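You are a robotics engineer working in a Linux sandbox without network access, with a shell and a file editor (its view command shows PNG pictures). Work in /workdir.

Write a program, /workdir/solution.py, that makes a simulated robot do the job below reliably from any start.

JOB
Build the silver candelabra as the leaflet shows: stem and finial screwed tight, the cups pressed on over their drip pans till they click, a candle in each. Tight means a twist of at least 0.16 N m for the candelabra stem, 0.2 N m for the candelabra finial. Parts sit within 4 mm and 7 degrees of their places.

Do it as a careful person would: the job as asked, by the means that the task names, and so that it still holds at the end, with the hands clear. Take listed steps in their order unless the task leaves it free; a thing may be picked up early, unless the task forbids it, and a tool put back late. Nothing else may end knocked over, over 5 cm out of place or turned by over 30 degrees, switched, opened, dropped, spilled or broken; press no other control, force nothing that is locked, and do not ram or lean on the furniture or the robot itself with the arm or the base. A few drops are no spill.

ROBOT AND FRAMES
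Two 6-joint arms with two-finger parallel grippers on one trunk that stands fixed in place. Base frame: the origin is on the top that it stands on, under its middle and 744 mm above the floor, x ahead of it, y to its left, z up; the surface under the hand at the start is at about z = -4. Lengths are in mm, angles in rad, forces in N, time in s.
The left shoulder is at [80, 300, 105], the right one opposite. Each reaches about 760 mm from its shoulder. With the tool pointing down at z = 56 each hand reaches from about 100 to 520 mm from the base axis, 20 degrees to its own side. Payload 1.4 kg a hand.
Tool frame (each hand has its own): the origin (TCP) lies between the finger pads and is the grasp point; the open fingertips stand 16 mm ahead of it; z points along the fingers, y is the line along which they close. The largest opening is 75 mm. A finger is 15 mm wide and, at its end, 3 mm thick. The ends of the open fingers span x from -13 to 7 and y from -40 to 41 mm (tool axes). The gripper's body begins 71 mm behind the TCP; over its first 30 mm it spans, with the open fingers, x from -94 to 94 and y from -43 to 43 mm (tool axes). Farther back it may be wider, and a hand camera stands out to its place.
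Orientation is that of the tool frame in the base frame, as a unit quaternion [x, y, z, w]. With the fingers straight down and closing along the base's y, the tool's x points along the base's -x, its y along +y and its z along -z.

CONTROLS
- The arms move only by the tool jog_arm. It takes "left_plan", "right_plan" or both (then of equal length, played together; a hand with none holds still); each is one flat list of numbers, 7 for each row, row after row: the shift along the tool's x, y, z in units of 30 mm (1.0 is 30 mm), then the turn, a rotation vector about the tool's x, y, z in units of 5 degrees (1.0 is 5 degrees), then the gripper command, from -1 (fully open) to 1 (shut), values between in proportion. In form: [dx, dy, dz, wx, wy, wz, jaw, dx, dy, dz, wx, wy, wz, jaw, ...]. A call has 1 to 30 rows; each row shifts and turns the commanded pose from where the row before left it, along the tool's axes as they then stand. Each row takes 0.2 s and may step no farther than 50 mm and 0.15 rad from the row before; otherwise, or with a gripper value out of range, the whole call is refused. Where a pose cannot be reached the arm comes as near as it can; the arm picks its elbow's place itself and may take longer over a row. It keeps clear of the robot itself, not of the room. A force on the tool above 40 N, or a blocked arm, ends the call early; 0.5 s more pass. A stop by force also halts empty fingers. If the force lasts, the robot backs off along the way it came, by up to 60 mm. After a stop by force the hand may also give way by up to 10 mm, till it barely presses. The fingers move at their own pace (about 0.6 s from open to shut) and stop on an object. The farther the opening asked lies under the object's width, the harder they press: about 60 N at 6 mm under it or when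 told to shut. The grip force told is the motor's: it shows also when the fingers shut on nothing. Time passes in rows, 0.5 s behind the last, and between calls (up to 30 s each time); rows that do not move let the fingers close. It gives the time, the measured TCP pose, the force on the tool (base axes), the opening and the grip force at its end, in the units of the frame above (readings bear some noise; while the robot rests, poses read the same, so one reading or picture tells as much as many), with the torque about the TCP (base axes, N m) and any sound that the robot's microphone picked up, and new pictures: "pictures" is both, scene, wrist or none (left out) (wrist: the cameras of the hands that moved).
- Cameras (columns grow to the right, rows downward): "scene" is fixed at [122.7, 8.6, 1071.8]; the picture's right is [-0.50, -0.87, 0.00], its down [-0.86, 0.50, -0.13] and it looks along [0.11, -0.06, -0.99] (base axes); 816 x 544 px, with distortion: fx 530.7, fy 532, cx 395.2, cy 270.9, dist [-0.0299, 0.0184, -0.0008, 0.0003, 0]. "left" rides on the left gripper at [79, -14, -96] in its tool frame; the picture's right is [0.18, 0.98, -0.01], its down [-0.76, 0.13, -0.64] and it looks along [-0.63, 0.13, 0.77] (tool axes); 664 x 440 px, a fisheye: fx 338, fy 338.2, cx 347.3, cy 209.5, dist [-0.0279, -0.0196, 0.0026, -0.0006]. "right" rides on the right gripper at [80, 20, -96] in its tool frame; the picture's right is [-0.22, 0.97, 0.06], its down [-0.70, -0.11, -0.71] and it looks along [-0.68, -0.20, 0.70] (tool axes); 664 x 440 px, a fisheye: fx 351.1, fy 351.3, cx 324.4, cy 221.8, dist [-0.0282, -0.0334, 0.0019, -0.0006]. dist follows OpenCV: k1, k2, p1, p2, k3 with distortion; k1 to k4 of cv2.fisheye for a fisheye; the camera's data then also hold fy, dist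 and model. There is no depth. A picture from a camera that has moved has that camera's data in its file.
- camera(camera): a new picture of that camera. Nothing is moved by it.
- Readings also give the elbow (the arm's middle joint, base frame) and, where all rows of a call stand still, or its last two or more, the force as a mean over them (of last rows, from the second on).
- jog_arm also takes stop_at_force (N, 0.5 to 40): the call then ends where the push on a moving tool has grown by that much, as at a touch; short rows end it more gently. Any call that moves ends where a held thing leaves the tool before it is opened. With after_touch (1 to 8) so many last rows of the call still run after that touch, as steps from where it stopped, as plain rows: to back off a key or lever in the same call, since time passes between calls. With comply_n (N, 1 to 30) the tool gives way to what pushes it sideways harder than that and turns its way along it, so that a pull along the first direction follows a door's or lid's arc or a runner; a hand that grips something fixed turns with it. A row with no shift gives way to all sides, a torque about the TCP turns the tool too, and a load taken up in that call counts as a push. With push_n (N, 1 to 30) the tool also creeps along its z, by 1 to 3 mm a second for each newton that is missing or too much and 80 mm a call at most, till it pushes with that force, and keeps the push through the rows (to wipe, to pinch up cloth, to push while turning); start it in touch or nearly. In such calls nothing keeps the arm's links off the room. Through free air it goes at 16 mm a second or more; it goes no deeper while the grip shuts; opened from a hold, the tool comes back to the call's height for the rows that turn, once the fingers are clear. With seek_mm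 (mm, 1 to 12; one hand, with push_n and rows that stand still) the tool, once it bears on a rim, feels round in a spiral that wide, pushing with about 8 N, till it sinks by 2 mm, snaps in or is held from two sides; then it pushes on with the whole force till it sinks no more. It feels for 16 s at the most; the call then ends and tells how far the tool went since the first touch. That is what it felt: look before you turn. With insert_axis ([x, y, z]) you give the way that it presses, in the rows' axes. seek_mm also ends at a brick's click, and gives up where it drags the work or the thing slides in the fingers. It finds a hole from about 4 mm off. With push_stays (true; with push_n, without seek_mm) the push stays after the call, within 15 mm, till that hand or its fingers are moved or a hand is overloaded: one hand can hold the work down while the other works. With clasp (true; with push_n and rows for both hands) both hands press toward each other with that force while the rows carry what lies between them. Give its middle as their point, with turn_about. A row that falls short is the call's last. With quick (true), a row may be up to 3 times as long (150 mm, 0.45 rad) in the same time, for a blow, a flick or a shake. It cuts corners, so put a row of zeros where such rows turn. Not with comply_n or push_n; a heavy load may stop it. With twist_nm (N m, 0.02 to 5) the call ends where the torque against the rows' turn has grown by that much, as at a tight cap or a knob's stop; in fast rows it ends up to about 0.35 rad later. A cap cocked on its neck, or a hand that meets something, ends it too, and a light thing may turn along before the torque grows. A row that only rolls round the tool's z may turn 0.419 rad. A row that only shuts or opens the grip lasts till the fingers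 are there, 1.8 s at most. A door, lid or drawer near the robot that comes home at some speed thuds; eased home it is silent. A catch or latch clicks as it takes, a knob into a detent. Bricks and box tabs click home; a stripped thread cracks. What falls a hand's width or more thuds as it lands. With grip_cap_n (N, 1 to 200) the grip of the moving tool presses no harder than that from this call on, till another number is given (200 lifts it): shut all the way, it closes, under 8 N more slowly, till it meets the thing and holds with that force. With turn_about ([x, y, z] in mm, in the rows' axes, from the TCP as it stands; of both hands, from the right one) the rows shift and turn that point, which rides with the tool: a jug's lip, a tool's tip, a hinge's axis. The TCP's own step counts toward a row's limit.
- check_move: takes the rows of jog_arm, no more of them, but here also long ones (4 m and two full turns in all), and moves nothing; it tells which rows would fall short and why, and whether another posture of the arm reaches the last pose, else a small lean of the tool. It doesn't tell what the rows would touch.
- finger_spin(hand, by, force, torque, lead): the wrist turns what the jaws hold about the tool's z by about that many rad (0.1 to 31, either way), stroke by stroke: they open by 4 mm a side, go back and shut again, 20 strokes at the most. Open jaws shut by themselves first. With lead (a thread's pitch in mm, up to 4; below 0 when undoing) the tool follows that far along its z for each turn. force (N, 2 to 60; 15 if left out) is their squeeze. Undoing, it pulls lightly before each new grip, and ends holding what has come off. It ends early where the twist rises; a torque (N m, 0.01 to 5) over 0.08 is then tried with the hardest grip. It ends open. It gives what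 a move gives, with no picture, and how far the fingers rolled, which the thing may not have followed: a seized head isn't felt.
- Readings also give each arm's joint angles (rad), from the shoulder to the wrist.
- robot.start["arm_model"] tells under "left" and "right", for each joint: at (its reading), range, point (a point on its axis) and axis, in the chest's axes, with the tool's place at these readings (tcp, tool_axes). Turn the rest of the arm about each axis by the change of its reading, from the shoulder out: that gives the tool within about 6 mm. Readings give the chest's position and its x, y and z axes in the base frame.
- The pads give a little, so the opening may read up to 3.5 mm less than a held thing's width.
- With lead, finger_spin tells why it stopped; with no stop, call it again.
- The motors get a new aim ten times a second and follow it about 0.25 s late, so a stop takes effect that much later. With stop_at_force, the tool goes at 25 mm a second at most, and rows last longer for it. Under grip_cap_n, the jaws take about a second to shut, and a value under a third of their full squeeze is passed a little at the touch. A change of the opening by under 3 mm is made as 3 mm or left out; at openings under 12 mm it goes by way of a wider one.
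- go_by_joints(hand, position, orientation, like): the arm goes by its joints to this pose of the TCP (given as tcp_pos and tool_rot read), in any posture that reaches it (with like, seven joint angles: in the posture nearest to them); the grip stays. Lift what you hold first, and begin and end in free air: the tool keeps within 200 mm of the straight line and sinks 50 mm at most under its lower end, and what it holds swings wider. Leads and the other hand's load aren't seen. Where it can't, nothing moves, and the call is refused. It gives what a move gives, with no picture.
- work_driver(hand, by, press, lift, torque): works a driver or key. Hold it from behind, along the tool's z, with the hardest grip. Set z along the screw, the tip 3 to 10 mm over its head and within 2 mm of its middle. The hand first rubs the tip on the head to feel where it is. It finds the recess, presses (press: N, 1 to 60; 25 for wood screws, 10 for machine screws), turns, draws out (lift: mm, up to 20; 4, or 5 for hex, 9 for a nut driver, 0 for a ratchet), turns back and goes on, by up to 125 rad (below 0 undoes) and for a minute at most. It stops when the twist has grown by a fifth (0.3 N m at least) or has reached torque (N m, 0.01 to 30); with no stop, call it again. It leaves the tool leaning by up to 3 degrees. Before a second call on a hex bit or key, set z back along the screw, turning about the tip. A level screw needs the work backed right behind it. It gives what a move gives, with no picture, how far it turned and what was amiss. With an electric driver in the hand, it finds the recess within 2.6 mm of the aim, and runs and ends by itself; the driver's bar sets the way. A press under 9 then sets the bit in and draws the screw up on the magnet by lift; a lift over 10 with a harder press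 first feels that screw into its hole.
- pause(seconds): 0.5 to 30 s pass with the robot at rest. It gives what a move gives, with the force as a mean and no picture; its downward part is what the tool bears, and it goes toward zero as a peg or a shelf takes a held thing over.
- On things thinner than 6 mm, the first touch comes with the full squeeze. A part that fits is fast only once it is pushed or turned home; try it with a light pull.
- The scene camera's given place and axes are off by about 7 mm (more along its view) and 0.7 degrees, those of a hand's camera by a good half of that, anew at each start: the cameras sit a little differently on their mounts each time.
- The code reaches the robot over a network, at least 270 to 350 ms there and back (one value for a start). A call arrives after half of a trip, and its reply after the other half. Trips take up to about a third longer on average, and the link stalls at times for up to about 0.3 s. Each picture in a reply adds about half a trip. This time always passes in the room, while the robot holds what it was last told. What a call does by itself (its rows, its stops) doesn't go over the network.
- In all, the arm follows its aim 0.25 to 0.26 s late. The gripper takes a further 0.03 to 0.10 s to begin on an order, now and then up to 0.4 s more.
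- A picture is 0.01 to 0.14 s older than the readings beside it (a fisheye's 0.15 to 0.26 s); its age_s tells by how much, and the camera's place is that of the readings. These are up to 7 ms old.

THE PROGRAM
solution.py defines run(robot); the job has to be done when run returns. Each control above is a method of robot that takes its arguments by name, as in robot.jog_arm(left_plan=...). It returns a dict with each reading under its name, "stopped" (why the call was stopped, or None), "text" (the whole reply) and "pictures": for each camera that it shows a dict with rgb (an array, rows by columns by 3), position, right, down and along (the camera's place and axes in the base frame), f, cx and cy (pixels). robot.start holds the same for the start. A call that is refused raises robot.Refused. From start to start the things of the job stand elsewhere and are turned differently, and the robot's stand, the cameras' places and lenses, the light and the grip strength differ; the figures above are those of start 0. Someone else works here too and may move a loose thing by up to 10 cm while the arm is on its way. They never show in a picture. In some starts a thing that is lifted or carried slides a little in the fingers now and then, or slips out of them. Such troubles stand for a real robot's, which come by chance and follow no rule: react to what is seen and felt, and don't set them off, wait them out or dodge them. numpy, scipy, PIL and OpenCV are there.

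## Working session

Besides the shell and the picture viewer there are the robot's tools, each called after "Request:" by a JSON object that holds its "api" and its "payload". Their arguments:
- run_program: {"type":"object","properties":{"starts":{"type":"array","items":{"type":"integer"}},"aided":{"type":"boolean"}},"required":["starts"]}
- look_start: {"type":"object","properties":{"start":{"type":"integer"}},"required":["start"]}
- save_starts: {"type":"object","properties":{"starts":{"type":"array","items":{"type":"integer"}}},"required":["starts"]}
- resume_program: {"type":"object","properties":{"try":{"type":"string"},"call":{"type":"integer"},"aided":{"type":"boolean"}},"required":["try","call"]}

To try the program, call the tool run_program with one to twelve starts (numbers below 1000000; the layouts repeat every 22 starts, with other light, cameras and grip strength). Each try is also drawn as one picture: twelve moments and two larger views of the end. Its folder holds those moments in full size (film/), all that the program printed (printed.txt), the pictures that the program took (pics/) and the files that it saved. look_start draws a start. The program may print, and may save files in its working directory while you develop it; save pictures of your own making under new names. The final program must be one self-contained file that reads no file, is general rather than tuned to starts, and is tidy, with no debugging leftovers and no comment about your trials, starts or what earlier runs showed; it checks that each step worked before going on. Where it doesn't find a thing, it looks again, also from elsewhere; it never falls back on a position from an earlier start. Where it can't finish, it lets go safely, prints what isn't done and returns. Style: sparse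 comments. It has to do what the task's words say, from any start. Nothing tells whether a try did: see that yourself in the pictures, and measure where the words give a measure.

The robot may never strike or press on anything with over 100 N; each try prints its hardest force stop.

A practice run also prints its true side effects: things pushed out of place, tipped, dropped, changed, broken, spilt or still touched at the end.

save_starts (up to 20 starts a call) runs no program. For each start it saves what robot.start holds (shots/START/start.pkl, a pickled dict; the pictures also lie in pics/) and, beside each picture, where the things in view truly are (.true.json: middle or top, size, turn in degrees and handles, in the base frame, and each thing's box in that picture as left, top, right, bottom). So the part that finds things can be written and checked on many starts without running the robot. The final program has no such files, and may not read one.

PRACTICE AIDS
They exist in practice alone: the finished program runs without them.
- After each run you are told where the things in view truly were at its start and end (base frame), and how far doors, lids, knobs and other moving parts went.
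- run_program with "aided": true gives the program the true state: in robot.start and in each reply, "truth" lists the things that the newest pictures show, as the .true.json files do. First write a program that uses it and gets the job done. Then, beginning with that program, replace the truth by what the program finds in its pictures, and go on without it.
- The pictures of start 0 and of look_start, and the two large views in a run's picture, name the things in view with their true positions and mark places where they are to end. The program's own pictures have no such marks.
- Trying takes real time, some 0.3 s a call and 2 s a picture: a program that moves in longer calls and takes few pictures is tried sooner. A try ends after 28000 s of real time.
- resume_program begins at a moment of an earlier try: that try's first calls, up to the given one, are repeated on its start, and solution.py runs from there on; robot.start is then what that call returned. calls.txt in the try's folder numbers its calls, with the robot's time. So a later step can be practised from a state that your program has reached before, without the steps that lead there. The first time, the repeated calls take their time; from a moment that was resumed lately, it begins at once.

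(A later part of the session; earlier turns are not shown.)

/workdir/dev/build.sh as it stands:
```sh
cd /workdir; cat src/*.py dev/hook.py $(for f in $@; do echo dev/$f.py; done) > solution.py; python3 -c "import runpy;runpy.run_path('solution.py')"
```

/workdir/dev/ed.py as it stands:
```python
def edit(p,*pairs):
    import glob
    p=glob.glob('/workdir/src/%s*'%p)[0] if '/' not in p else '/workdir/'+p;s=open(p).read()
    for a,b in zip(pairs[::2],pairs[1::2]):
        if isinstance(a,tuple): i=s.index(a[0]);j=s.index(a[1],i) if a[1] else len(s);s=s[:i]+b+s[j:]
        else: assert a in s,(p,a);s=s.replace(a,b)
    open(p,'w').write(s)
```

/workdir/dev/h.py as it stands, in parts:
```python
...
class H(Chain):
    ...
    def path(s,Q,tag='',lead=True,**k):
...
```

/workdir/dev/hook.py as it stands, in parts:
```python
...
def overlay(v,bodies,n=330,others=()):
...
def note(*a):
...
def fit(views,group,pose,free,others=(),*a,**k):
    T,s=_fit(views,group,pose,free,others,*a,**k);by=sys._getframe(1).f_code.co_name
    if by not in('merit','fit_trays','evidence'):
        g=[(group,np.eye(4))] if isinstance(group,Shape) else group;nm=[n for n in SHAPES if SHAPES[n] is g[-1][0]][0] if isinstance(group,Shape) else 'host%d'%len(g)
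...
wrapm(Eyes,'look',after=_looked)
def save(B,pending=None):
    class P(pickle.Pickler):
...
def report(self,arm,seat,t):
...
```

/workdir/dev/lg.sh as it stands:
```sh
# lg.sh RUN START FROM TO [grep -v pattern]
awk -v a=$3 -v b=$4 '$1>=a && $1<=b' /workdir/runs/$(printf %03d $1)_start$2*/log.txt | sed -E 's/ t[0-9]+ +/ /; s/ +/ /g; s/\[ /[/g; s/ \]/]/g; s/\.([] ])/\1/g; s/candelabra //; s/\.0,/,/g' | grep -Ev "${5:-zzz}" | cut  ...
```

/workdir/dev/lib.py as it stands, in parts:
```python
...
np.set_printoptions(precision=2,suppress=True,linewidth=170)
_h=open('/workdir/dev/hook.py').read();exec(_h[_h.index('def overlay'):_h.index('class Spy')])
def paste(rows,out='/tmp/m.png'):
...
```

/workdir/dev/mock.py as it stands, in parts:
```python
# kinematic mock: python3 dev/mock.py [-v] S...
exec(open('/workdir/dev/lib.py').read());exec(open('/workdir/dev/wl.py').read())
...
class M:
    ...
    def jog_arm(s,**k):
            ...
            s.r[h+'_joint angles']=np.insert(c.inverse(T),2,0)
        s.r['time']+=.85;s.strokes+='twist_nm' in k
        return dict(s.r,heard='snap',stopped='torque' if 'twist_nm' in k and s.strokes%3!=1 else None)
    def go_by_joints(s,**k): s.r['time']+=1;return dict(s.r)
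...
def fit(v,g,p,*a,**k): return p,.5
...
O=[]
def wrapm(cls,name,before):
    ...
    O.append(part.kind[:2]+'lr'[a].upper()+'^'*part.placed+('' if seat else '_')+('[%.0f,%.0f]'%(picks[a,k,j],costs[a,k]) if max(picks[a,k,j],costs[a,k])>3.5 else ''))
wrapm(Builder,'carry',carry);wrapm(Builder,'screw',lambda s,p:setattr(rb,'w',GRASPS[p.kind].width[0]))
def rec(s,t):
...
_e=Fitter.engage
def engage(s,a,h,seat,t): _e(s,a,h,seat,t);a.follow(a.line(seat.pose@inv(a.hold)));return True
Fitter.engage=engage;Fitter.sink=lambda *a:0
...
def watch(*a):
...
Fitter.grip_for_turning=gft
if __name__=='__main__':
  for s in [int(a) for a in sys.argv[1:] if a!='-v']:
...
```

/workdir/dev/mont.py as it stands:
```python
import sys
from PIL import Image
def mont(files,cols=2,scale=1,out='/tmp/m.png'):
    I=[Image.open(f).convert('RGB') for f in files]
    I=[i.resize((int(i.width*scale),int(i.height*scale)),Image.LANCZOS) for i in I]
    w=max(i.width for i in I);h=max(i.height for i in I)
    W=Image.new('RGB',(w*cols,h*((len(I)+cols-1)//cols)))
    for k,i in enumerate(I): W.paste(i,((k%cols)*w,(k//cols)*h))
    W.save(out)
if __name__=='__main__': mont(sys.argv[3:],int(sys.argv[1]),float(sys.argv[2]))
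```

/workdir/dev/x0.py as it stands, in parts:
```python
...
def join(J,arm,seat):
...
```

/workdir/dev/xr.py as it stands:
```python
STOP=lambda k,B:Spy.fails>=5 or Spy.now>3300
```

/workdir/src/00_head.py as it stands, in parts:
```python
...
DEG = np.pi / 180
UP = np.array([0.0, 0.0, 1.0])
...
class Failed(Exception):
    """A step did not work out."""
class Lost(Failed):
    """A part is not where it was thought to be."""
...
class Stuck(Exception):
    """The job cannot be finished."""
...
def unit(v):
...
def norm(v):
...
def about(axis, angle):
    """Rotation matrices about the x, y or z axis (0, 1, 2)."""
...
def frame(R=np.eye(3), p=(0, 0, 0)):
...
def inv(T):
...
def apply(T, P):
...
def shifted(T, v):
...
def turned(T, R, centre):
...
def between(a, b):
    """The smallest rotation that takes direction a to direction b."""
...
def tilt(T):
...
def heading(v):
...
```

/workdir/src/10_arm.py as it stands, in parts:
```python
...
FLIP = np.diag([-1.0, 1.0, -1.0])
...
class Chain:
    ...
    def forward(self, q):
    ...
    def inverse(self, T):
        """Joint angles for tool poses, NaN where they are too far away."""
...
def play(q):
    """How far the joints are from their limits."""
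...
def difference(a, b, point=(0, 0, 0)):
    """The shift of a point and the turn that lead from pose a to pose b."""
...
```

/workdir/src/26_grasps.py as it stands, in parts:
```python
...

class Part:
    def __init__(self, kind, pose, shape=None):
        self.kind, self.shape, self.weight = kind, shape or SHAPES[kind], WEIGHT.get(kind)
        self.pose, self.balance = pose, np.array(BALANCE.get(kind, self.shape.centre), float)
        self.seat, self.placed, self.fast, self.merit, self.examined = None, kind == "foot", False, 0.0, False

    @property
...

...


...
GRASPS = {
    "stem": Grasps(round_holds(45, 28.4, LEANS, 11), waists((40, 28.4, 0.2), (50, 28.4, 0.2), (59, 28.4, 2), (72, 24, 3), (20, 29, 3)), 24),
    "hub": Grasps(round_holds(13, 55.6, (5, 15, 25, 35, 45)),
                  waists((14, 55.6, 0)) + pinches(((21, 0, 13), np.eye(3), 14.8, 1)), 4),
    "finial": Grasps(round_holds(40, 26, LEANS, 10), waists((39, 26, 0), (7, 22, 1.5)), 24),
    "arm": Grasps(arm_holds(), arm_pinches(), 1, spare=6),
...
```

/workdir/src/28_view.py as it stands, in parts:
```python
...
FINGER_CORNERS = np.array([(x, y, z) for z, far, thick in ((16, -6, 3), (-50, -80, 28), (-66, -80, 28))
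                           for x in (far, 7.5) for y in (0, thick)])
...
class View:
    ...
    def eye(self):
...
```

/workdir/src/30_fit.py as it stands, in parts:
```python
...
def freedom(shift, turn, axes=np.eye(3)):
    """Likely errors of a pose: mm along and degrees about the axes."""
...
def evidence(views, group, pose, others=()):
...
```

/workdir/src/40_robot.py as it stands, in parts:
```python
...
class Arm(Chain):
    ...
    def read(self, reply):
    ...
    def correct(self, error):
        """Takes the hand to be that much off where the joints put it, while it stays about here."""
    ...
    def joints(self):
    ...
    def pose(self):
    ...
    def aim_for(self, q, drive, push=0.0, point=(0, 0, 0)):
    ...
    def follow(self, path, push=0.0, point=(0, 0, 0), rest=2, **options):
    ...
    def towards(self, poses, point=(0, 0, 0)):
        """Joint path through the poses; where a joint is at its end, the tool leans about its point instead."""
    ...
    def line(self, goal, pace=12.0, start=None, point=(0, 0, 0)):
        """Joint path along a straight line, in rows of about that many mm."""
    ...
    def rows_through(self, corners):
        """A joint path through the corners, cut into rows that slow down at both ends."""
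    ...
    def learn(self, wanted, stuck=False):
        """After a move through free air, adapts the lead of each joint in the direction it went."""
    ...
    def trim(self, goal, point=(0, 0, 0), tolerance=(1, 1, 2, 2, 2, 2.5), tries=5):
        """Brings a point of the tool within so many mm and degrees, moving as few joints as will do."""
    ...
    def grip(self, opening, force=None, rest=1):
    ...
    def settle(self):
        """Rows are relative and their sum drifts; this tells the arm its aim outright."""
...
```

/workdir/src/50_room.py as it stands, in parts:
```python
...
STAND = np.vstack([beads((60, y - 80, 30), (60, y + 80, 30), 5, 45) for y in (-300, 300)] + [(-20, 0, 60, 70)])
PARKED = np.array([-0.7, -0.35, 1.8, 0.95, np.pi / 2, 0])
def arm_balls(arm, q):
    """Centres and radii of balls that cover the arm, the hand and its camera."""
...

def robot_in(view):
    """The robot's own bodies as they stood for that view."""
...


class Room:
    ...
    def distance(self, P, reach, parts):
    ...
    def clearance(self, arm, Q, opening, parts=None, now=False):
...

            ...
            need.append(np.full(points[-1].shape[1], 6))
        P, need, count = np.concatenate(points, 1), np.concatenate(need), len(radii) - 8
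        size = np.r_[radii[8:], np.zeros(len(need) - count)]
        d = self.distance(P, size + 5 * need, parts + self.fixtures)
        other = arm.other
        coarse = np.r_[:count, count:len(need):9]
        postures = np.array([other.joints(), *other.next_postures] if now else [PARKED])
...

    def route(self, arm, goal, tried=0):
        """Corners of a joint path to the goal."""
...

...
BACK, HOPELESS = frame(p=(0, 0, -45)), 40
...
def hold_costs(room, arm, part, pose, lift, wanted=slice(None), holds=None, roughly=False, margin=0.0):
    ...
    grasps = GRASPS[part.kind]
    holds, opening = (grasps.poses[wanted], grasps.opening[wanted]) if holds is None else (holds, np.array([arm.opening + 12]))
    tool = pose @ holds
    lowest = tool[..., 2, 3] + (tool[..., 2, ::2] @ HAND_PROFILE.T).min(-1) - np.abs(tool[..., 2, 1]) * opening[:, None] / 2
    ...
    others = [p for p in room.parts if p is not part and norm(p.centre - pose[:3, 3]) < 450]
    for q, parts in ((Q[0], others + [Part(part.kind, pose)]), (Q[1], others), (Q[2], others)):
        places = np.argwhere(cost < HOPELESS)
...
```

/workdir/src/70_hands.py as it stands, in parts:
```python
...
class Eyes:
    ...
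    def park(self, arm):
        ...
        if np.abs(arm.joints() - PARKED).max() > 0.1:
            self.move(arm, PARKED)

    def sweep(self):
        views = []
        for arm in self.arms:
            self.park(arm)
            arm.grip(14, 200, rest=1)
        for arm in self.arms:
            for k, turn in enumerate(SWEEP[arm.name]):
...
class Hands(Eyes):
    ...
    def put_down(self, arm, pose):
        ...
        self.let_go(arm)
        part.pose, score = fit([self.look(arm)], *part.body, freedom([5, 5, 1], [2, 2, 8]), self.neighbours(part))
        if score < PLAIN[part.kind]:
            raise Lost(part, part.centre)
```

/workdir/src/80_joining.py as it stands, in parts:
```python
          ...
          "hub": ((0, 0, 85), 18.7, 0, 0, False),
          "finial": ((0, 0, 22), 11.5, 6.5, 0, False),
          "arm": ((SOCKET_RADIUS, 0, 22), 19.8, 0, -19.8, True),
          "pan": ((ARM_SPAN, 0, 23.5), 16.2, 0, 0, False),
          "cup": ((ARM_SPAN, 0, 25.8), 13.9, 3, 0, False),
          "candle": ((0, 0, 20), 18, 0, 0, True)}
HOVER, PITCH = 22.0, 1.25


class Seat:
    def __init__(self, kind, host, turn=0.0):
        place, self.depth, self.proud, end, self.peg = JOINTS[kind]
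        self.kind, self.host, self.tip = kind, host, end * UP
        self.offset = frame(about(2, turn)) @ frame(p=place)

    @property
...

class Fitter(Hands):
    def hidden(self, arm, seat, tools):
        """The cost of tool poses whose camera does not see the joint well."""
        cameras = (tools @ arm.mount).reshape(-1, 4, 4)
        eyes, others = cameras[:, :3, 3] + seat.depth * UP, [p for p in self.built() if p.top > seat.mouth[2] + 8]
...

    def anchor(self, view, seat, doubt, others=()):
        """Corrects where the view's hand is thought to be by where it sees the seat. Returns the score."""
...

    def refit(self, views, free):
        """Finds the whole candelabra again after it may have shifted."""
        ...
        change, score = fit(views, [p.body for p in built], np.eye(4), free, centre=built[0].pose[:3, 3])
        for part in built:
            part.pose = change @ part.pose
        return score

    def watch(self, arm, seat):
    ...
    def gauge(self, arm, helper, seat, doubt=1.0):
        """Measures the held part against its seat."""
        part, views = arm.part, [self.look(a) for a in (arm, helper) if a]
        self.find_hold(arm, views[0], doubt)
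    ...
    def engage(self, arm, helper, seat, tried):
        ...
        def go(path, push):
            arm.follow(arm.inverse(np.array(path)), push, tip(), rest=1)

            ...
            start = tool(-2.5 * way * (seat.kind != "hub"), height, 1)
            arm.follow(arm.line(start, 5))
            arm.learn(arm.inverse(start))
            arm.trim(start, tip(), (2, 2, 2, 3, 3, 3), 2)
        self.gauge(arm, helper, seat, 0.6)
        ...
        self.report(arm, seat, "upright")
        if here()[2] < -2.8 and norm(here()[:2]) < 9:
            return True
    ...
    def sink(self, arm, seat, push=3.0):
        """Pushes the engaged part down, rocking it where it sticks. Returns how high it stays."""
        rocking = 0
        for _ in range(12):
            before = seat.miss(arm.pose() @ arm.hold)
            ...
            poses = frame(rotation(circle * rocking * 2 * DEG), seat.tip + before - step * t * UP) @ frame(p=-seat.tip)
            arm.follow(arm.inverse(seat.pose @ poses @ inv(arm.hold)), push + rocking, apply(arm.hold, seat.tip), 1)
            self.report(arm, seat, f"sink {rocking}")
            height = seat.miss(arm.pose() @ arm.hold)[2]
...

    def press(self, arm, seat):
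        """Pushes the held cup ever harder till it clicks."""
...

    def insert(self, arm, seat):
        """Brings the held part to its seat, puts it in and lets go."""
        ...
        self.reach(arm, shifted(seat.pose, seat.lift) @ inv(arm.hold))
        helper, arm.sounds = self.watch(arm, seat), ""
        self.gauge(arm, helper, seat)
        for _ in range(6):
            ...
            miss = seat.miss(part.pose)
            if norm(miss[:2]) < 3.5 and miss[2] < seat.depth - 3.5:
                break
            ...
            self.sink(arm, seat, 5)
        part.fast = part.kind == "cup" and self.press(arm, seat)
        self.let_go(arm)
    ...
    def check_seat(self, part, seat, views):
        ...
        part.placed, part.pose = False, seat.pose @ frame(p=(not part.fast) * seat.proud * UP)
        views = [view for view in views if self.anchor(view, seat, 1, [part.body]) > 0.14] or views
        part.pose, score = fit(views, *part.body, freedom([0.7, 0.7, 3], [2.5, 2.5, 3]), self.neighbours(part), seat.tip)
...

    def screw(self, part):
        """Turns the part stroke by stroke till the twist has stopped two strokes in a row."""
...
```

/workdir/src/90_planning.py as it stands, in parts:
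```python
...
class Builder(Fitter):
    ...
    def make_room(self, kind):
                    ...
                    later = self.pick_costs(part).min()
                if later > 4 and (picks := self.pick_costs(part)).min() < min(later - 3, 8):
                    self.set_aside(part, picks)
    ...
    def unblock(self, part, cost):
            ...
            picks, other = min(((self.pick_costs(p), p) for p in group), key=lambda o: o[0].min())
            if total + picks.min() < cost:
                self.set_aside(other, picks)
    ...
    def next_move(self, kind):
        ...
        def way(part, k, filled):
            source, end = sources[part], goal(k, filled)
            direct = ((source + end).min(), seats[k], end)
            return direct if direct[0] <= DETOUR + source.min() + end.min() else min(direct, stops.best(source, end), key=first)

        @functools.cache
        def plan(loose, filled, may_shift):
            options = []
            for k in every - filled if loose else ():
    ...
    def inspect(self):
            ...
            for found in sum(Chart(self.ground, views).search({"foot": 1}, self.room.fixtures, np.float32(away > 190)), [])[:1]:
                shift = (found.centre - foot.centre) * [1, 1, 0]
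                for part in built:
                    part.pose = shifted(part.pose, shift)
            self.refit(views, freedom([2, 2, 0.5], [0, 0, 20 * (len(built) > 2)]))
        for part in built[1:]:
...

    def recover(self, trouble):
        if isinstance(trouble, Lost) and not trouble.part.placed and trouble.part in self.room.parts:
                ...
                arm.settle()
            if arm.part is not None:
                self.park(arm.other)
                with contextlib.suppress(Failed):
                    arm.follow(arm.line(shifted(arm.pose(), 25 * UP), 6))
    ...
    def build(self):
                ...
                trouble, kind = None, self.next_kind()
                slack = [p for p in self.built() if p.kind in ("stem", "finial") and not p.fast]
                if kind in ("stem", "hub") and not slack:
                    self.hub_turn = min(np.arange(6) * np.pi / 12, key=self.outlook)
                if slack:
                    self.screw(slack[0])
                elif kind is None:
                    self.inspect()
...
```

```bash
cd /workdir && cat > /tmp/e.py <<'EOF'
exec(open('/workdir/dev/ed.py').read())
edit('26',"""        self.seat, self.placed, self.fast, self.merit, self.examined = None, kind == "foot", False, 0.0, False
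""","""        self.placed = kind == "foot"
""","class Part:\n","class Part:\n    seat, fast, merit, examined, moves, presses = None, False, 0.0, False, 0, 0\n\n")
edit('50',("        other = arm.other\n        coarse","    def route"),'''        return np.minimum(((d - size) / need).min(1), elbow_room(arm, Q, opening, now))

''',
"""        P, need, count = np.concatenate(points, 1), np.concatenate(need), len(radii) - 8
        size = np.r_[radii[8:], np.zeros(len(need) - count)]
""","""        P, need = np.concatenate(points, 1), np.concatenate(need)
        size = np.r_[radii[8:], np.zeros(len(need) - len(radii[8:]))]
""",
"def robot_in(",'''def elbow_room(arm, Q, opening, now=False):
    """How far the arm is from where the robot stops it for its own sake, in units of 8 mm."""
    def body(arm, Q, opening):
        corners = FINGER_CORNERS[[1, 5, 7]] + np.broadcast_to(opening, len(Q))[:, None, None] * [0, 0.5, 0]
        corners = np.hstack([corners, corners[:, :2].mean(1, keepdims=True)])
        balls, radii = arm_balls(arm, Q)
        return np.hstack([balls, apply(arm.forward(Q), np.hstack([corners, corners * [1, -1, 1]]))]), np.r_[radii, [6] * 8]

    other, least = arm.other, np.inf
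    postures = np.array([other.joints(), *other.next_postures] if now else [PARKED])
    (mine, radii), theirs = body(arm, Q, opening), body(other, postures, other.opening if now else 14)[0].reshape(-1, 3)
    wide = np.tile(radii + np.where(np.arange(len(radii)) < 22, 26, 10), len(postures))
    for centres, radius, start in ((theirs, wide, 8), (mine[:, :14], radii[:14] + 7, 22), (STAND[:, :3], STAND[:, 3], 16)):
        A, B = mine[:, start:], np.swapaxes(centres, -1, -2)
        squares = (A * A).sum(-1, keepdims=True) - 2 * A @ B + (B * B).sum(-2, keepdims=True)
        least = np.minimum(least, ((np.sqrt(np.abs(squares)) - radius).min(-1) - radii[start:]).min(-1))
    return least / 8


def robot_in(''',
"""    holds, opening = (grasps.poses[wanted], grasps.opening[wanted]) if holds is None else (holds, np.array([arm.opening + 12]))
""","""    opening, itself = np.array([0 if arm.part is None else arm.opening + 12]), []
    if holds is None:
        holds, opening, itself = grasps.poses[wanted], grasps.opening[wanted], [Part(part.kind, pose)]
""","others + [Part(part.kind, pose)])","others + itself)")
edit('70',"""            self.move(arm, PARKED)
""","""            self.move(arm, PARKED)
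        if arm.part is None and arm.jaw != 14:
            arm.grip(14, 200)
""","""            arm.grip(14, 200, rest=1)
""","",
("        part.pose, score = fit([self.look(arm)], *part.body, freedom([5, 5, 1]",None),'''        pose, score = fit([self.look(arm)], *part.body, freedom([5, 5, 1], [2, 2, 8]), self.neighbours(part))
        part.pose = shifted(pose, (self.room.table - apply(pose, part.shape.sparse)[:, 2].min()) * UP)
        part.moves += 1
        if score < PLAIN[part.kind]:
            raise Lost(part, part.centre)
''')
edit('80','''"finial": ((0, 0, 22), 11.5, 6.5, 0, False)''','''"finial": ((0, 0, 22), 12.5, 7.5, 0, False)''',
'13.9, 3, 0, False','13.9, 2, 0, False',
"HOVER, PITCH = 22.0, 1.25\n",'''HOVER, PITCH = 22.0, 1.25
TIGHT = {"stem": 0.16, "finial": 0.2}

# The shut fingers wedged into a cup: their lean, and where their lowest corner then is.
CORNER = np.array([7.5, 0, 16])
POKES = np.array([frame(about(2, turn * DEG)) @ frame(about(1, -lean * DEG) @ FLIP, (aside, 0, height)) @ frame(p=-CORNER)
                  for lean, aside, height in ((20, -2.5, 20), (26, -2, 22), (33, -1.5, 25), (41, 0, 27), (50, 2, 29), (60, 4, 31), (70, 5, 33))
                  for turn in range(0, 360, 10)])
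''',
("    def anchor(","    def refit"),'''    def anchor(self, views, seat, doubt=1.0, others=()):
        """Corrects where the views' hands are thought to be by where they see the seat. Returns the views that see it."""
        built, seeing = self.built(), []
        near = [p for p in built if p is seat.host or p.shape.distance(apply(inv(p.pose), [seat.mouth]))[0] < 20]
        middle, yaw = built[0].pose[:3, 3], 2.5 * DEG * (len(built) > 4)
        for view in views[::-1]:
            axes = between(UP, unit(seat.mouth - view.eye))
            for group, shift in ((built, 3 * doubt), (near, 1.5)):
                hiding = [*others, *(p.body for p in built if p not in group)]
                free = np.c_[freedom([shift, shift, shift / 2], 0.3, axes), yaw * np.r_[np.cross(UP, seat.mouth - middle), UP]]
                change, score = fit([view], [p.body for p in group], np.eye(4), free, hiding, seat.mouth, thin=1 + len(group) // 4)
                if score > 0.12:
                    seen = apply(change, seat.mouth)
                    if yaw and abs(heading(change[:, 0])) > 1.5 * DEG:
                        self.shift_all(turned(np.eye(4), about(2, heading(change[:, 0])), middle))
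                    view.pose, yaw = shifted(view.pose, seat.mouth - seen), 0
                    view.arm.correct(seat.mouth - seen)
            if score > 0.14:
                seeing.insert(0, view)
        return seeing

    def shift_all(self, change):
        self.turned_back += heading(change[:, 0])
        for part in self.built():
            part.pose = change @ part.pose

''',
"""        for part in built:
            part.pose = change @ part.pose
        return score
""","""        self.shift_all(change)
        return score
""",
"class Fitter(Hands):\n","class Fitter(Hands):\n    turned_back = 0.0\n\n",
("        part, views = arm.part, [self.look","    def engage"),'''        views = [self.look(a) for a in (arm, helper) if a]
        seeing = self.anchor(views, seat, doubt, [(arm.part.shape, arm.pose() @ arm.hold)])
        if not seeing:
            raise Lost(seat.host, seat.host.centre)
        self.find_hold(arm, views if views[-1] in seeing else views[:1], doubt)

''',
"arm.follow(arm.inverse(np.array(path)), push, tip(), rest=1)","arm.follow(arm.towards(path, tip()), push, tip(), rest=1)",
"""            arm.follow(arm.line(start, 5))
            arm.learn(arm.inverse(start))
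""","""            path = arm.line(start, 5, point=tip())
            arm.follow(path)
            arm.learn(path[-1])
""",
"if here()[2] < -2.8 and norm","if here()[2] < -min(2.8, seat.catch) and norm",
"""        self.offset = frame(about(2, turn)) @ frame(p=place)
""","""        self.offset, self.catch = frame(about(2, turn)) @ frame(p=place), min(3.5, (self.depth - self.proud) / 2)
""",
"""            arm.follow(arm.inverse(seat.pose @ poses @ inv(arm.hold)), push + rocking, apply(arm.hold, seat.tip), 1)
""","""            arm.follow(arm.towards(seat.pose @ poses @ inv(arm.hold), tip), push + rocking, tip, 1)
""","        rocking = 0\n        for _ in range(12)","        rocking, tip = 0, apply(arm.hold, seat.tip)\n        for _ in range(12)",
("    def press(","    def insert"),'''    def clicked(self):
        """Tells if there has been a click since the last asking."""
        sounds = "".join(arm.sounds for arm in self.arms)
        for arm in self.arms:
            arm.sounds = ""
        return "snap" in sounds or "click" in sounds

''',
'''        helper, arm.sounds = self.watch(arm, seat), ""\n''','''        helper = self.watch(arm, seat)\n        self.clicked()\n''',
"if norm(miss[:2]) < 3.5 and miss[2] < seat.depth - 3.5:","if norm(miss[:2]) < 6 and -5 < miss[2] < seat.depth - seat.catch:",
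'''"cup" and self.press(arm, seat)''','''"cup" and self.clicked()''',
"views = [view for view in views if self.anchor(view, seat, 1, [part.body]) > 0.14] or views","views = self.anchor(views, seat, 1, [part.body]) or views",
("    def screw(",None),'''    def approach(self, arm, tool, seat):
        """Brings the empty hand to a pose near the seat, and finds the seat from there."""
        self.park(arm.other)
        self.reach(arm, tool)
        if not self.anchor([self.look(arm)], seat):
            raise Lost(seat.host, seat.host.centre)

    def screw(self, part):
        """Turns the part stroke by stroke till it is snug, then slowly till the twist is enough."""
        arm, k, turns = self.grip_for_turning(part)
        grasps, seat, half = GRASPS[part.kind], part.seat, len(turns) // 2
        height, now, snug, twists = np.clip(seat.miss(part.pose)[2], 0, 8), turns[half], False, []

        def tool(turn):
            return frame(about(2, turn), seat.pose[:3, 3] + height * UP) @ grasps.poses[k, 0]

        def swing(start, end, push=0.0, rest=0, **options):
            arm.follow(arm.rows_through(arm.inverse(tool(np.linspace(start, end, 14)))), push, rest=rest, **options)

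        arm.jaw = grasps.width[k] + 14
        self.approach(arm, tool(now) @ BACK, seat)
        arm.follow(arm.line(tool(now), 10), rest=0)
        for _ in range(int(10 * 2 * np.pi / np.ptp(turns))):
            stroke = turns[max(0, half - 4):half + 5] if snug else turns
            swing(now, stroke[0])
            arm.settle()
            arm.grip(0, 200)
            if abs(arm.opening - grasps.width[k]) > 4:
                self.let_go(arm, grasps.width[k] + 20)
                raise Lost(part, part.centre)
            if snug:
                felt = [0]
                for start, end in zip(stroke, stroke[1:]):
                    if np.mean(felt[-2:]) < 0.42:
                        swing(start, end, rest=1)
                        felt.append(arm.torque[2])
                twists.append(np.max(np.add(felt[1:], felt[:-1])) / 2)
                snug = twists[-1] > 0.15
                self.report(arm, seat, f"felt {felt}")
            else:
                try:
                    swing(turns[0], turns[-1], 1.5, twist_nm=0.2)
                    snug = arm.torque[2] > 0.25
                except Failed:
                    snug = "torque" in (arm.reply["stopped"] or "")
            now = turns[np.argmin(norm(arm.inverse(tool(turns)) - arm.joints()))]
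            self.report(arm, seat, f"stroke {(stroke[0] - now) / DEG:.0f}")
            height = max(0, height - (stroke[0] - now) / (2 * np.pi) * PITCH) * (not snug)
            arm.grip(grasps.width[k] + 14)
            if not arm.aim_known:
                arm.settle()
            part.fast = bool(twists) and twists[-1] > max(TIGHT[part.kind] + 0.06, 0.44 - 0.06 * len(twists))
            if part.fast:
                break
        swing(now, turns[half])
        arm.follow(arm.line(tool(turns[half]) @ BACK, 10))
        part.pose, view = seat.pose, self.look(arm)
        self.refit([view], freedom([3, 3, 0], [0, 0, 10 * (part.kind == "finial")]))
        self.check_seat(part, seat, [view])
        part.fast &= seat.miss(part.pose)[2] < 2
        if not part.fast:
            raise Failed(f"the {part.kind} is not tight")
        part.pose, self.turned_back = seat.pose, 0.0

    def poke_for(self, cup):
        """The arm and the tool's pose in the cup that are best for pressing it down."""
        options = []
        for arm in self.arms:
            costs = hold_costs(self.room, arm, cup, cup.seat.pose, 35 * UP, holds=POKES[None])[0] + (np.pi - tilt(POKES)) ** 2
            for k in np.argsort(costs)[:min(40, (costs < np.inf).sum())]:
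                aim = arm.aim_for(arm.inverse(cup.seat.pose @ POKES[k]), np.zeros(6), 34, CORNER)
                unfit = play(aim) < 0 or not np.abs(arm.inverse(arm.forward(aim)) - aim).max() < 1e-3
                options.append((costs[k] + crowding(elbow_room(arm, aim[None], 0)[0]) + 5 * unfit, arm, POKES[k]))
        if not options:
            raise Stuck("no hand can press the cup")
        return min(options, key=first)[1:]

    def press(self, cup):
        """Puts the shut fingers into the cup and pushes ever harder till it clicks."""
        (arm, poke), seat = self.poke_for(cup), cup.seat

        def tool(height):
            return shifted(seat.pose @ poke, height * UP)

        def push(*forces):
            arm.drive = np.zeros(6)
            arm.follow([arm.joints()] * len(forces), forces, CORNER)
            self.report(arm, seat, f"press {forces[-1]} {difference(tool(0), arm.pose(), CORNER)[:3]}")

        self.approach(arm, tool(60), seat)
        arm.grip(0, 25)
        for height in (58 - apply(poke, CORNER)[2], 43 - apply(poke, CORNER)[2]):
            arm.follow(arm.line(tool(height), 6))
            arm.trim(tool(height), CORNER, (1.5, 1.5, 3, 4, 4, 4), 3)
            self.anchor([self.look(arm)], seat, 0.6)
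        self.clicked()
        try:
            arm.follow(arm.line(tool(-3), 3))
            for force in range(6, 35, 4):
                if not cup.fast and norm(difference(tool(0), arm.pose(), CORNER)[:3]) < 8 + force / 2:
                    push(force - 3, force - 1, force)
                    cup.fast = self.clicked()
                    hardest = force
        finally:
            push(*np.linspace(0.7, 0, 4) * np.clip(arm.force[2], 0, 30))
            arm.follow(arm.line(tool(45), 6))
        cup.presses += 1
        self.check_seat(cup, seat, [self.look(arm)])
        if not cup.fast:
            raise Failed("the cup has not clicked")
''', "                    hardest = force\n","")
edit('90',"""            direct = ((source + end).min(), seats[k], end)
            return direct if direct[0] <= DETOUR + source.min() + end.min() else min(direct, stops.best(source, end), key=first)
""","""            direct = ((source + end).min(), seats[k], end)
            if direct[0] <= DETOUR + source.min() + end.min():
                return direct
            cost, *stop = stops.best(source, end)
            return min(direct, (cost + 2 * part.moves ** 2, *stop), key=first)
""",
"if later > 4 and (picks","if later > 4 + 4 * part.moves ** 2 and (picks",
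"if total + picks.min() < cost:","if total + picks.min() < min(cost, 60) - 4 * other.moves ** 2:",
"""                shift = (found.centre - foot.centre) * [1, 1, 0]
                for part in built:
                    part.pose = shifted(part.pose, shift)
""","""                self.shift_all(frame(p=(found.centre - foot.centre) * [1, 1, 0]))
""",
"""            if arm.part is not None:
                self.park(arm.other)
""","""            if arm.part is None and self.room.clearance(arm, arm.joints()[None], arm.opening)[0] < 2:
                with contextlib.suppress(Failed):
                    self.let_go(arm)
        for arm in self.arms:
            if arm.part is not None:
                self.park(arm.other)
""",
"""                slack = [p for p in self.built() if p.kind in ("stem", "finial") and not p.fast]
""","""                slack = self.slack(kind)
""",
"""                    self.screw(slack[0])
""","""                    (self.press if slack.kind == "cup" else self.screw)(slack)
""",
"    def recover(",'''    def slack(self, next_kind):
        """A part that sits but is not fast. If the top has turned back, the finial tightens both threads again."""
        for part in self.built():
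            if part.kind in ("stem", "finial", "cup") and not part.fast and part.presses < 2:
                return part
            if part.kind == "finial" and next_kind in ("arm", "pan") and self.turned_back > 12 * DEG:
                return part

    def recover(''')
edit('dev/mock.py',"s.strokes+='twist_nm' in k\n","s.r['left_ft_torque']=s.r['right_ft_torque']=[0,0,.5]\n","heard='snap',stopped='torque' if 'twist_nm' in k and s.strokes%3!=1 else None","heard='snap'*(s.w==0)",
 "wrapm(Builder,'carry',carry);","wrapm(Builder,'carry',carry);wrapm(Builder,'press',lambda s,p:setattr(rb,'w',0));",
 "if __name__","_p=Fitter.poke_for\ndef pf(*a): r=_p(*a);O.append('p%s%.0f'%(r[0].name[0],180-tilt(r[1])/DEG));return r\nFitter.poke_for=pf\nif __name__")
EOF
python3 /tmp/e.py; export OMP_NUM_THREADS=1; (python3 dev/mock.py 2 > /tmp/a 2>&1 & python3 dev/mock.py 0 >/tmp/b 2>&1; wait; tail -5 /tmp/a /tmp/b | cut -c1-600)
```

```text
tail: option used in invalid context -- 5
```

```bash
cat /tmp/a /tmp/b | tail -n 12 | cut -c1-600
```

```text
    arm.grip(14, 200)
    ~~~~~~~~^^^^^^^^^
  File "/workdir/src/40_robot.py", line 161, in grip
    self.send([], rest, **options)
    ~~~~~~~~~^^^^^^^^^^^^^^^^^^^^^
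  File "/workdir/src/40_robot.py", line 80, in send
    self.read(self.robot.jog_arm(**plan, **(options if last == len(rows) else {})))
              ~~~~~~~~~~~~~~~~~~^^^^^^^^^^^^^^^^^^^^^^^^^^^^^^^^^^^^^^^^^^^^^^^^^^
  File "/workdir/dev/mock.py", line 17, in jog_arm
    return dict(s.r,heard='snap'*(s.w==0))
                          ~~~~~~^^~~~~~~~
TypeError: can't multiply sequence by non-int of type 'numpy.bool'
```

```bash
cd /workdir && sed -i "s/'snap'\*(s.w==0)/'snap'*int(s.w==0)/" dev/mock.py; export OMP_NUM_THREADS=1; (python3 dev/mock.py 2 > /tmp/a 2>&1 & python3 dev/mock.py 0 >/tmp/b 2>&1; wait; cat /tmp/a /tmp/b | tail -n 12 | cut -c1-600)
```

```text
2 cpu156 t1216 stR r170 huR fiL r135 arL arR^ arL arL_ arR arL^ arL_ arR paR paR paR paR cuR pr26 cuR pr33 cuR_ cuR pr33 cuR_ cuR pr26 caR caR caR caR
0 cpu124 t1173 stL r155 huR arL_ fiR_[4,0] fiR l125 arR arL^ arL arL arL_ arR paR paL paL paR cuR pr41 cuR pr26 cuL pl41 cuR pl33 caR caR caL caR
```

```bash
cd /workdir; ls runs/027_start2/s098*; printf "RESUME='027_start2/s0986.pkl'\nSTOP=lambda k,B:Spy.fails>=2 or Spy.now>3600\n" > dev/xr.py; sh dev/build.sh xr
```

```text
runs/027_start2/s0986.pkl
```

Request:
{"api": "resume_program", "payload": {"try": "027_start2", "call": 986, "aided": true}}

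```text
start 2: the program ran to its end; ended at 2808 s after 232 calls; force stops 0; side effects: none; picture: runs/030_start2/film.png
truly, at the start (base frame, mm): candelabra foot middle [341.0, -127.0, 20.0], turned -135.0 degrees; candelabra hub middle [148.0, 60.0, 8.0], turned -74.0 degrees; candelabra arm middle [277.0, 154.0, 14.0], turned 143.0 degrees; drip pan middle [234.0, -304.0, 18.0], turned -83.0 degrees; red candle middle [252.0, -455.0, 52.0], turned 89.0 degrees; candelabra arm middle [533.0, 193.0, 10.0], turned 96.0 degrees; drip pan middle [313.0, -295.0, 18.0], turned -10.0 degrees; red candle middle [332.0, -446.0, 52.0], turned 67.0 degrees; candelabra arm middle [352.0, 106.0, 14.0], turned -141.0 degrees; drip pan middle [393.0, -285.0, 18.0], turned -83.0 degrees; red candle middle [411.0, -436.0, 52.0], turned 5.0 degrees; candelabra arm middle [474.0, 171.0, 14.0], turned -80.0 degrees; drip pan middle [472.0, -275.0, 18.0], turned -71.0 degrees; red candle middle [490.0, -426.0, 52.0], turned 94.0 degrees; candelabra stem middle [174.0, -152.0, 11.0], turned -159.0 degrees; candelabra finial middle [414.0, 155.0, 18.0], turned -174.0 degrees
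truly, at the end (base frame, mm): candelabra foot middle [340.0, -128.0, 20.0], turned -139.0 degrees; candelabra hub middle [340.0, -129.0, 127.0], turned -136.0 degrees; candelabra arm middle [383.0, -86.0, 147.0], turned 44.0 degrees; drip pan middle [409.0, -61.0, 165.0], turned -112.0 degrees; red candle middle [252.0, -455.0, 52.0], turned 89.0 degrees; candelabra arm middle [530.0, 194.0, 10.0], turned 95.0 degrees; drip pan middle [270.0, -196.0, 165.0], turned 5.0 degrees; red candle middle [332.0, -445.0, 52.0], turned 67.0 degrees; candelabra arm middle [382.0, -172.0, 147.0], turned -46.0 degrees; drip pan middle [407.0, -199.0, 165.0], turned -67.0 degrees; red candle middle [411.0, -436.0, 52.0], turned 5.0 degrees; candelabra arm middle [296.0, -171.0, 147.0], turned -136.0 degrees; drip pan middle [282.0, -45.0, 2.0], turned 68.0 degrees; red candle middle [490.0, -426.0, 52.0], turned 94.0 degrees; candelabra stem middle [340.0, -128.0, 91.0], turned 166.0 degrees; candelabra finial middle [340.0, -128.0, 172.0], turned -122.0 degrees
```

```bash
cd /workdir; python3 dev/ol.py 030 2 | cut -c1-900; sh dev/lg.sh 30 2 986 1070 'find_hold|  *T |inspect' | head -70
```

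```text
== 2 986:cuR 
  !1044 cup has not clicked press
  
  !1206 cup has not clicked press
  t2808 real 2905 busy 564 cpu 51 mem 273
986 # carry cup [210 -468 21] r 4 0.2 0.3 seat [409 -66 164] lean 40
993 pick r cup 0.30 [1 -2.9 1.2] [0 -1.4 4.8]
997 attempt r cup 0.35 [1.3 -0.5 -0.5] [-0.2 -0.9 -0.1]
997 picked 25.2
997 insert
1004 anchor l host12 0.20 [-1.5 0.5 1.2] [-0 -0.1 0.6]
1004 anchor l host2 0.21 [0.1 -0.1 0.4] [0.1 0.1 0.3]
1004 anchor r host12 0.27 [-1.4 3.6 0] [-0.3 0.2 0.6]
1004 anchor r host2 0.31 [0.5 -0 -0.4] [0.1 0.3 -0.1]
1004 attempt rl cup 0.35 [1.3 -0.3 -0.2] [-1 -0.1 0.2]
1007 anchor l host12 0.20 [0.3 0.8 0.1] [0 0 0.5]
1007 anchor l host2 0.22 [-0.4 0.4 -0.1] [0.1 -0.2 0.3]
1007 anchor r host12 0.24 [-0.1 -2.1 0.3] [-0.4 0.1 0.6]
1007 anchor r host2 0.28 [-0 0.2 -0.1] [-0.1 0.3 0.2]
1007 attempt rl cup 0.27 [-0.4 0 -0] [0.2 -0.3 -0.4]
1007 attempt rl cup 0.27 [-0.1 -0 0] [0.7 -0 -0.9]
1007 attempt rl cup 0.27 [0 0.1 0] [-0.5 -14.9 -1.2]
1007 attempt rl cup 0.15 [1.8 -0.5 -2] [1.5 -10.7 -0.6]
1007 attempt rl cup 0.11 [-5.2 1.3 2.1] [0.7 -6.9 -2.1]
1007 attempt rl cup 0.27 [0.1 -0 -0.1] [1.5 14.7 0.5]
1007 attempt rl cup 0.12 [-4 1.6 -4.9] [-1.7 2.5 -1.4]
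1007 attempt rl cup 0.12 [-3.3 1.2 -6] [1.7 3.5 3.7]
1007 attempt rl cup 0.27 [-0.1 -0 0] [0.7 -0 -0.9]
1007 attempt rl cup 0.27 [0 0.1 -0] [-0.4 -7.4 -0.7]
1007 attempt rl cup 0.28 [-0 0.1 -0] [-1 -15.9 -1.4]
1007 attempt rl cup 0.15 [1.7 -0.4 -1.8] [1.4 -5.5 -1.2]
1007 attempt rl cup 0.27 [0.1 0 -0] [0.8 7.4 0.6]
1007 attempt rl cup 0.27 [0.2 0.1 -0.1] [1.5 15.9 -0.8]
1007 attempt rl cup 0.12 [0.7 -0.2 -3.2] [0.2 9.5 1.3]
1008 start [-2.2 0.2 17.1] tilt [-0.3 -6.8 -0.3] F [0.3 1.1 0.2]
1009 landed [-2.9 0 11.7] tilt [-0 -6.8 0.2] F [1 2.2 1.8]
1010 slid [-2.4 -0.4 11.1] tilt [-0.1 -6.2 0.3] F [-3 -2 -1.6]
1011 slid [-0.7 1.2 8.2] tilt [0 -5.8 0.4] F [-1.9 -1.5 -1.3]
1012 upright [-0.4 1.3 0.6] tilt [0.1 0.6 0.2] F [-2 -2.4 -1.3]
1013 sink 0 [0.8 1.9 0.5] tilt [-0.3 -0.3 0.3] F [1.8 2.2 4.6]
1015 anchor l host12 0.20 [1 0.5 0.1] [-0 0.2 0.7]
1015 anchor l host2 0.23 [-1.4 0.6 -1.5] [0.2 0.1 -0]
1015 anchor r host12 0.19 [-0.1 1.3 -0.7] [-0.7 0.1 0.2]
1015 anchor r host2 0.26 [0.1 0.4 -0.6] [-0.2 0.6 0]
1015 attempt rl cup 0.30 [1.2 -0.4 0.1] [-0.1 1.1 -0.1]
1015 attempt rl cup 0.31 [0.1 -0.2 -0.1] [0.1 -0.1 0.6]
1015 attempt rl cup 0.33 [0.1 0.1 -0] [-0.7 -15 -2.8]
1015 attempt rl cup 0.16 [1.3 1 -1.9] [-0.4 -10.8 0.2]
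1015 attempt rl cup 0.11 [1.1 0.8 -4.5] [2.5 -3.4 -2.8]
1015 attempt rl cup 0.31 [0.1 -0.3 -0] [0.9 15 1.2]
1015 attempt rl cup 0.09 [-3.2 -0.4 -5.7] [-1.3 -0.4 -0.1]
1015 attempt rl cup 0.11 [2.7 -1.4 -7.4] [-0.7 -6.7 1.2]
1015 attempt rl cup 0.31 [0.1 -0.2 -0.1] [0.1 -0.1 0.6]
1015 attempt rl cup 0.31 [0.2 -0.2 -0] [-0.4 -7.5 -1.2]
1015 attempt rl cup 0.26 [-3.8 1 1.5] [0.4 -11.1 1]
1015 attempt rl cup 0.22 [2.1 -0.3 -0.9] [0.9 -12.1 -0.4]
1015 attempt rl cup 0.32 [-0 0.2 -0] [-0.2 7.6 0]
1015 attempt rl cup 0.31 [0 -0.1 -0] [1 16 1.6]
1015 attempt rl cup 0.22 [-1.5 1.1 -0.1] [-1.1 25.4 -1.2]
1015 seen [-0.1 -0.1 1.9] tilt [0.3 0.5 0.2] F [2.7 2.2 4.8]
1020 anchor l host12 0.22 [0.8 0.2 1.7] [0 0.1 0.9]
1020 anchor l host2 0.23 [-1 0.3 -0.1] [0.3 0.1 -0.2]
1020 anchor r host12 0.27 [-0.5 -1.1 1.7] [-0.2 0.3 0.8]
1020 anchor r host2 0.30 [-0.4 0.4 -0] [-0.1 0.2 0.1]
1020 check_seat rl cup 0.24 [0.1 0.5 -1.4] [0.8 1.5 1.4]
1020 # seated cup [0.4 0.3 0.6] 1.7 False
1025 anchor r host13 0.29 [-1.7 1.2 0.2] [-0 0.1 1.1]
1025 anchor r host3 0.26 [0.5 0.9 -0.2] [0.3 -0.1 0.1]
1029 anchor r host13 0.31 [-1.1 -0.9 1] [-0 -0.1 1.3]
1029 anchor r host3 0.27 [-0.4 -0.2 0.2] [0.1 -0.1 0]
1032 anchor r host13 0.30 [-0.5 0.9 -0.4] [0 -0 1.7]
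1032 anchor r host3 0.27 [0 -0.1 -0.1] [-0.2 0 0.1]
1034 r press 6 [0.4 -0.8 -3.9] [404.4 -64.2 202.7] lag [0 1.6 1.3 3.1 -0.5 0.2] F [1.3 1.2 4] [-6 1 -1] o 0.0
1035 r press 10 [0.5 -0.2 -6.2] [404.5 -63.7 200.5] lag [0 2.6 2.1 5.1 -0.7 0] F [1.6 1.6 8] [-14 12 -1] o 0.0
1036 r press 14 [-0.7 0.2 -7.6] [403.4 -63.2 199.1] lag [-0.1 3.8 3.3 6.7 -1.1 0.1] F [2.1 1.8 13.8] [-40 37 -1] o 0.0
```

View /workdir/runs/030_start2/film.png

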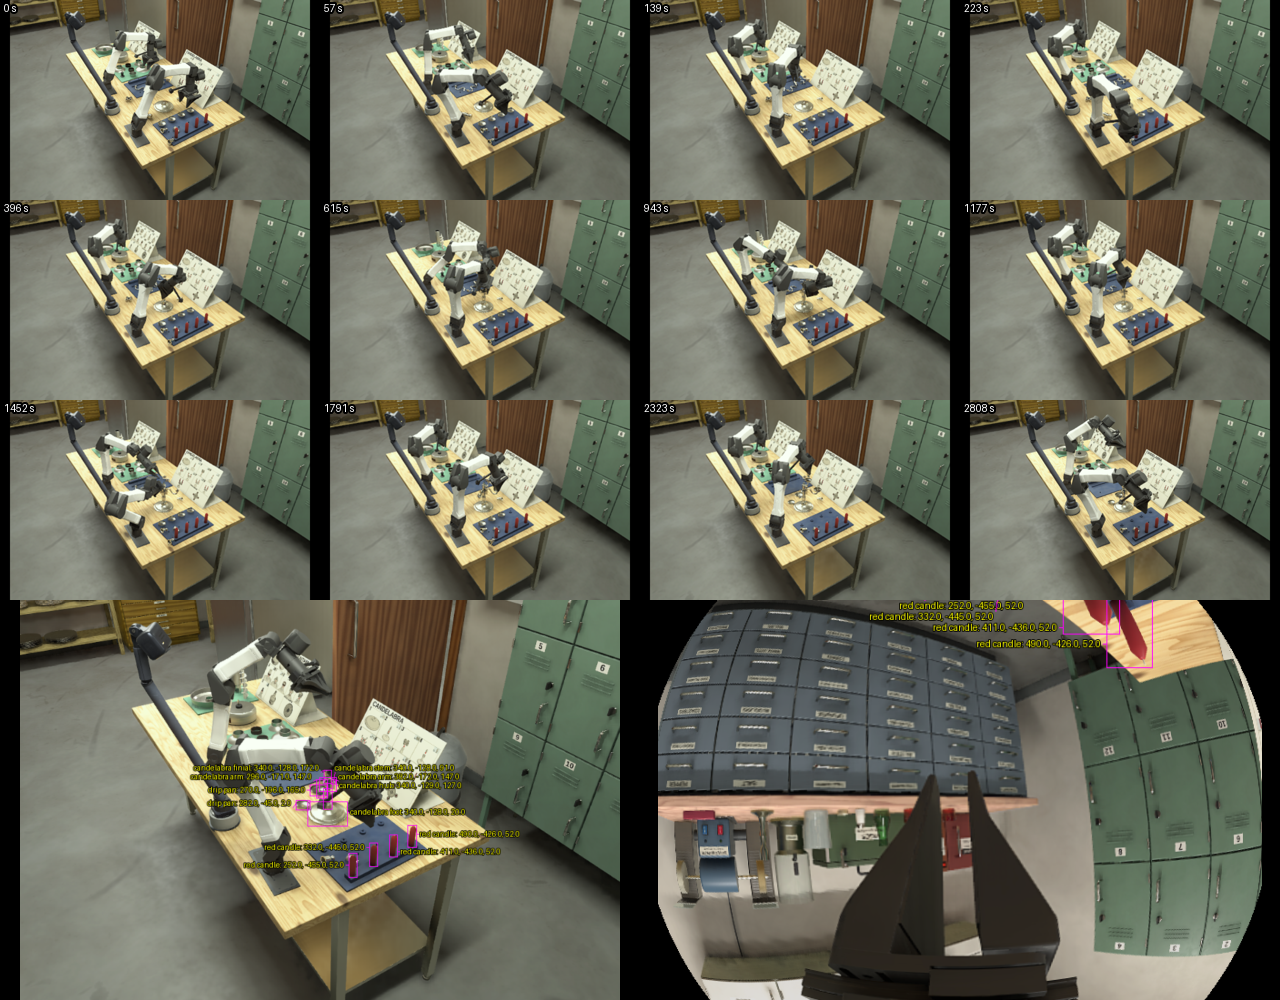

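```bash
cd /workdir
cat > /tmp/e.py <<'EOF'
exec(open('/workdir/dev/ed.py').read())
edit('dev/hook.py',"('merit','fit_trays','evidence')","('merit','fit_trays','evidence','attempt')","def save(B","""_fh=Hands.find_hold
def find_hold(s,arm,views,*a):
    h=arm.hold;_fh(s,arm,views,*a);p=arm.part;o=[b.body for b in s.built()];d=difference(h,arm.hold,apply(inv(h),8*UP))
    note('   hold',''.join(v.arm.name[0] for v in views),p.kind,'%.2f'%evidence(views,*p.body,o),d[:3],d[3:]/DEG)
    for v in views: cv2.imwrite('f%04d_hold_%s.jpg'%(v.n,p.kind),overlay(v,[p.body],others=o))
Hands.find_hold=find_hold
def save(B""")
EOF
python3 /tmp/e.py; sh dev/lg.sh 30 2 1034 1300 'attempt|  *T |inspect|anchor|peek|search' | head -40; python3 dev/mont.py 4 1 $(ls runs/030_start2/f{1019,1020,1032,1044}_{check,anchor_host3}* 2>/dev/null)
```

```text
1034 r press 6 [0.4 -0.8 -3.9] [404.4 -64.2 202.7] lag [0 1.6 1.3 3.1 -0.5 0.2] F [1.3 1.2 4] [-6 1 -1] o 0.0
1035 r press 10 [0.5 -0.2 -6.2] [404.5 -63.7 200.5] lag [0 2.6 2.1 5.1 -0.7 0] F [1.6 1.6 8] [-14 12 -1] o 0.0
1036 r press 14 [-0.7 0.2 -7.6] [403.4 -63.2 199.1] lag [-0.1 3.8 3.3 6.7 -1.1 0.1] F [2.1 1.8 13.8] [-40 37 -1] o 0.0
1037 r press 18 [-1.1 2.1 -9.7] [403 -61.3 197] lag [-0.2 4.9 4 9 -1.4 0.1] F [1.2 0.3 15.3] [-15 8 -4] o 0.0
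1038 r press 22 [-1 1.1 -13.4] [403.2 -62.1 193.3] lag [0.1 6 4.8 10.7 -1.7 0.3] F [1.7 0.8 19.1] [-13 7 -1] o 0.0
1039 r press 26 [-0.5 1.7 -19] [404 -61.4 187.7] lag [0 6.6 5.9 12.3 -2.1 0.2] F [2.1 1.9 23.9] [-17 5 -3] o 0.0
1040 r press 30 [-0.5 1.7 -20.3] [404 -61.3 186.4] lag [0 8.4 6.9 13.6 -2.5 0.3] F [1.4 1.4 28.4] [-27 12 -6] o 0.0
1041 r press 34 [-0.3 1.6 -20.7] [404.2 -61.5 186] lag [0.1 9.6 7.9 15.2 -2.8 0.4] F [1 0.5 31.2] [-26 14 -4] o 0.0
1042 !! {'heard': 'snap'}
1042 r press 0.0 [4.1 1.5 -7.1] [408 -62 199.5] lag [0.2 0.9 0.9 0.4 -0.1 -0.1] F [-1.6 -1.2 6.7] [-8 10 -3] o 0.0
1044 check_seat r cup 0.28 [-0.2 -1 -1] [0.2 -1.2 -0.1]
1044 # seated cup [-0.8 -0.6 1] 1.2 False
1044 ## PRINT the cup has not clicked build press
1044 # recover
1058 refit lrr host13 0.23 [0.4 -0.1 0] [0 0 -0.4]
1196 r press 6 [-0.6 -0.7 -4.2] [404 -64.9 202.5] lag [-0 1.9 0.8 3.4 -0.6 0.3] F [0.6 0.2 3] [-5 -3 3] o 0.0
1197 r press 10 [0.4 -0.6 -6] [405 -64.7 200.7] lag [-0 2.8 2 5.3 -1 0.2] F [0.3 0.4 6.8] [-11 3 0] o 0.0
1198 r press 14 [0.3 -0.8 -9] [405.1 -64.8 197.6] lag [0 3.8 2.9 6.9 -1.2 0.2] F [-0.5 -0.3 10.6] [-14 11 -3] o 0.0
1199 r press 18 [0.4 -0.8 -9.8] [405.3 -64.8 196.8] lag [0 5.2 3.8 8.7 -1.6 0.3] F [0.8 0.8 16.4] [-19 18 -4] o 0.0
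1200 r press 22 [-0.7 -0.3 -12.6] [404.3 -64.2 194] lag [-0.1 6.3 4.5 10.6 -1.9 0.3] F [0.3 0.5 20.2] [-23 21 -4] o 0.0
1201 r press 26 [-0.6 0.3 -17.7] [404.5 -63.5 189] lag [-0 7 5.6 12.1 -2.3 0.5] F [1.2 1.7 23.3] [-28 23 0] o 0.0
1202 r press 30 [-1.3 1 -19.6] [403.9 -62.7 187.1] lag [-0 8.6 6.4 13.4 -2.6 0.5] F [0.5 0.6 28] [-37 28 -4] o 0.0
1203 r press 34 [-0.9 0.6 -20.3] [404.3 -63 186.4] lag [0.1 9.8 7.4 14.9 -3.1 0.5] F [0.3 0.1 31.3] [-39 31 -4] o 0.0
1204 r press 0.0 [1.6 0.9 -6] [406.3 -63.2 200.7] lag [0.1 1.1 1.1 0 0 -0.2] F [-0.7 -0.1 7.8] [-4 6 1] o 0.0
1206 check_seat r cup 0.27 [-0.3 -0.6 -0.8] [0.4 -1.1 -2]
1206 # seated cup [-0.6 -0.2 1.2] 1.1 False
1206 ## PRINT the cup has not clicked build press
1206 # recover
1218 refit rll host11 0.27 [-0.3 0.4 -0.1] [0 0 0.3]
1218 # end real 2905 busy 564 cpu 51 mem 273
```

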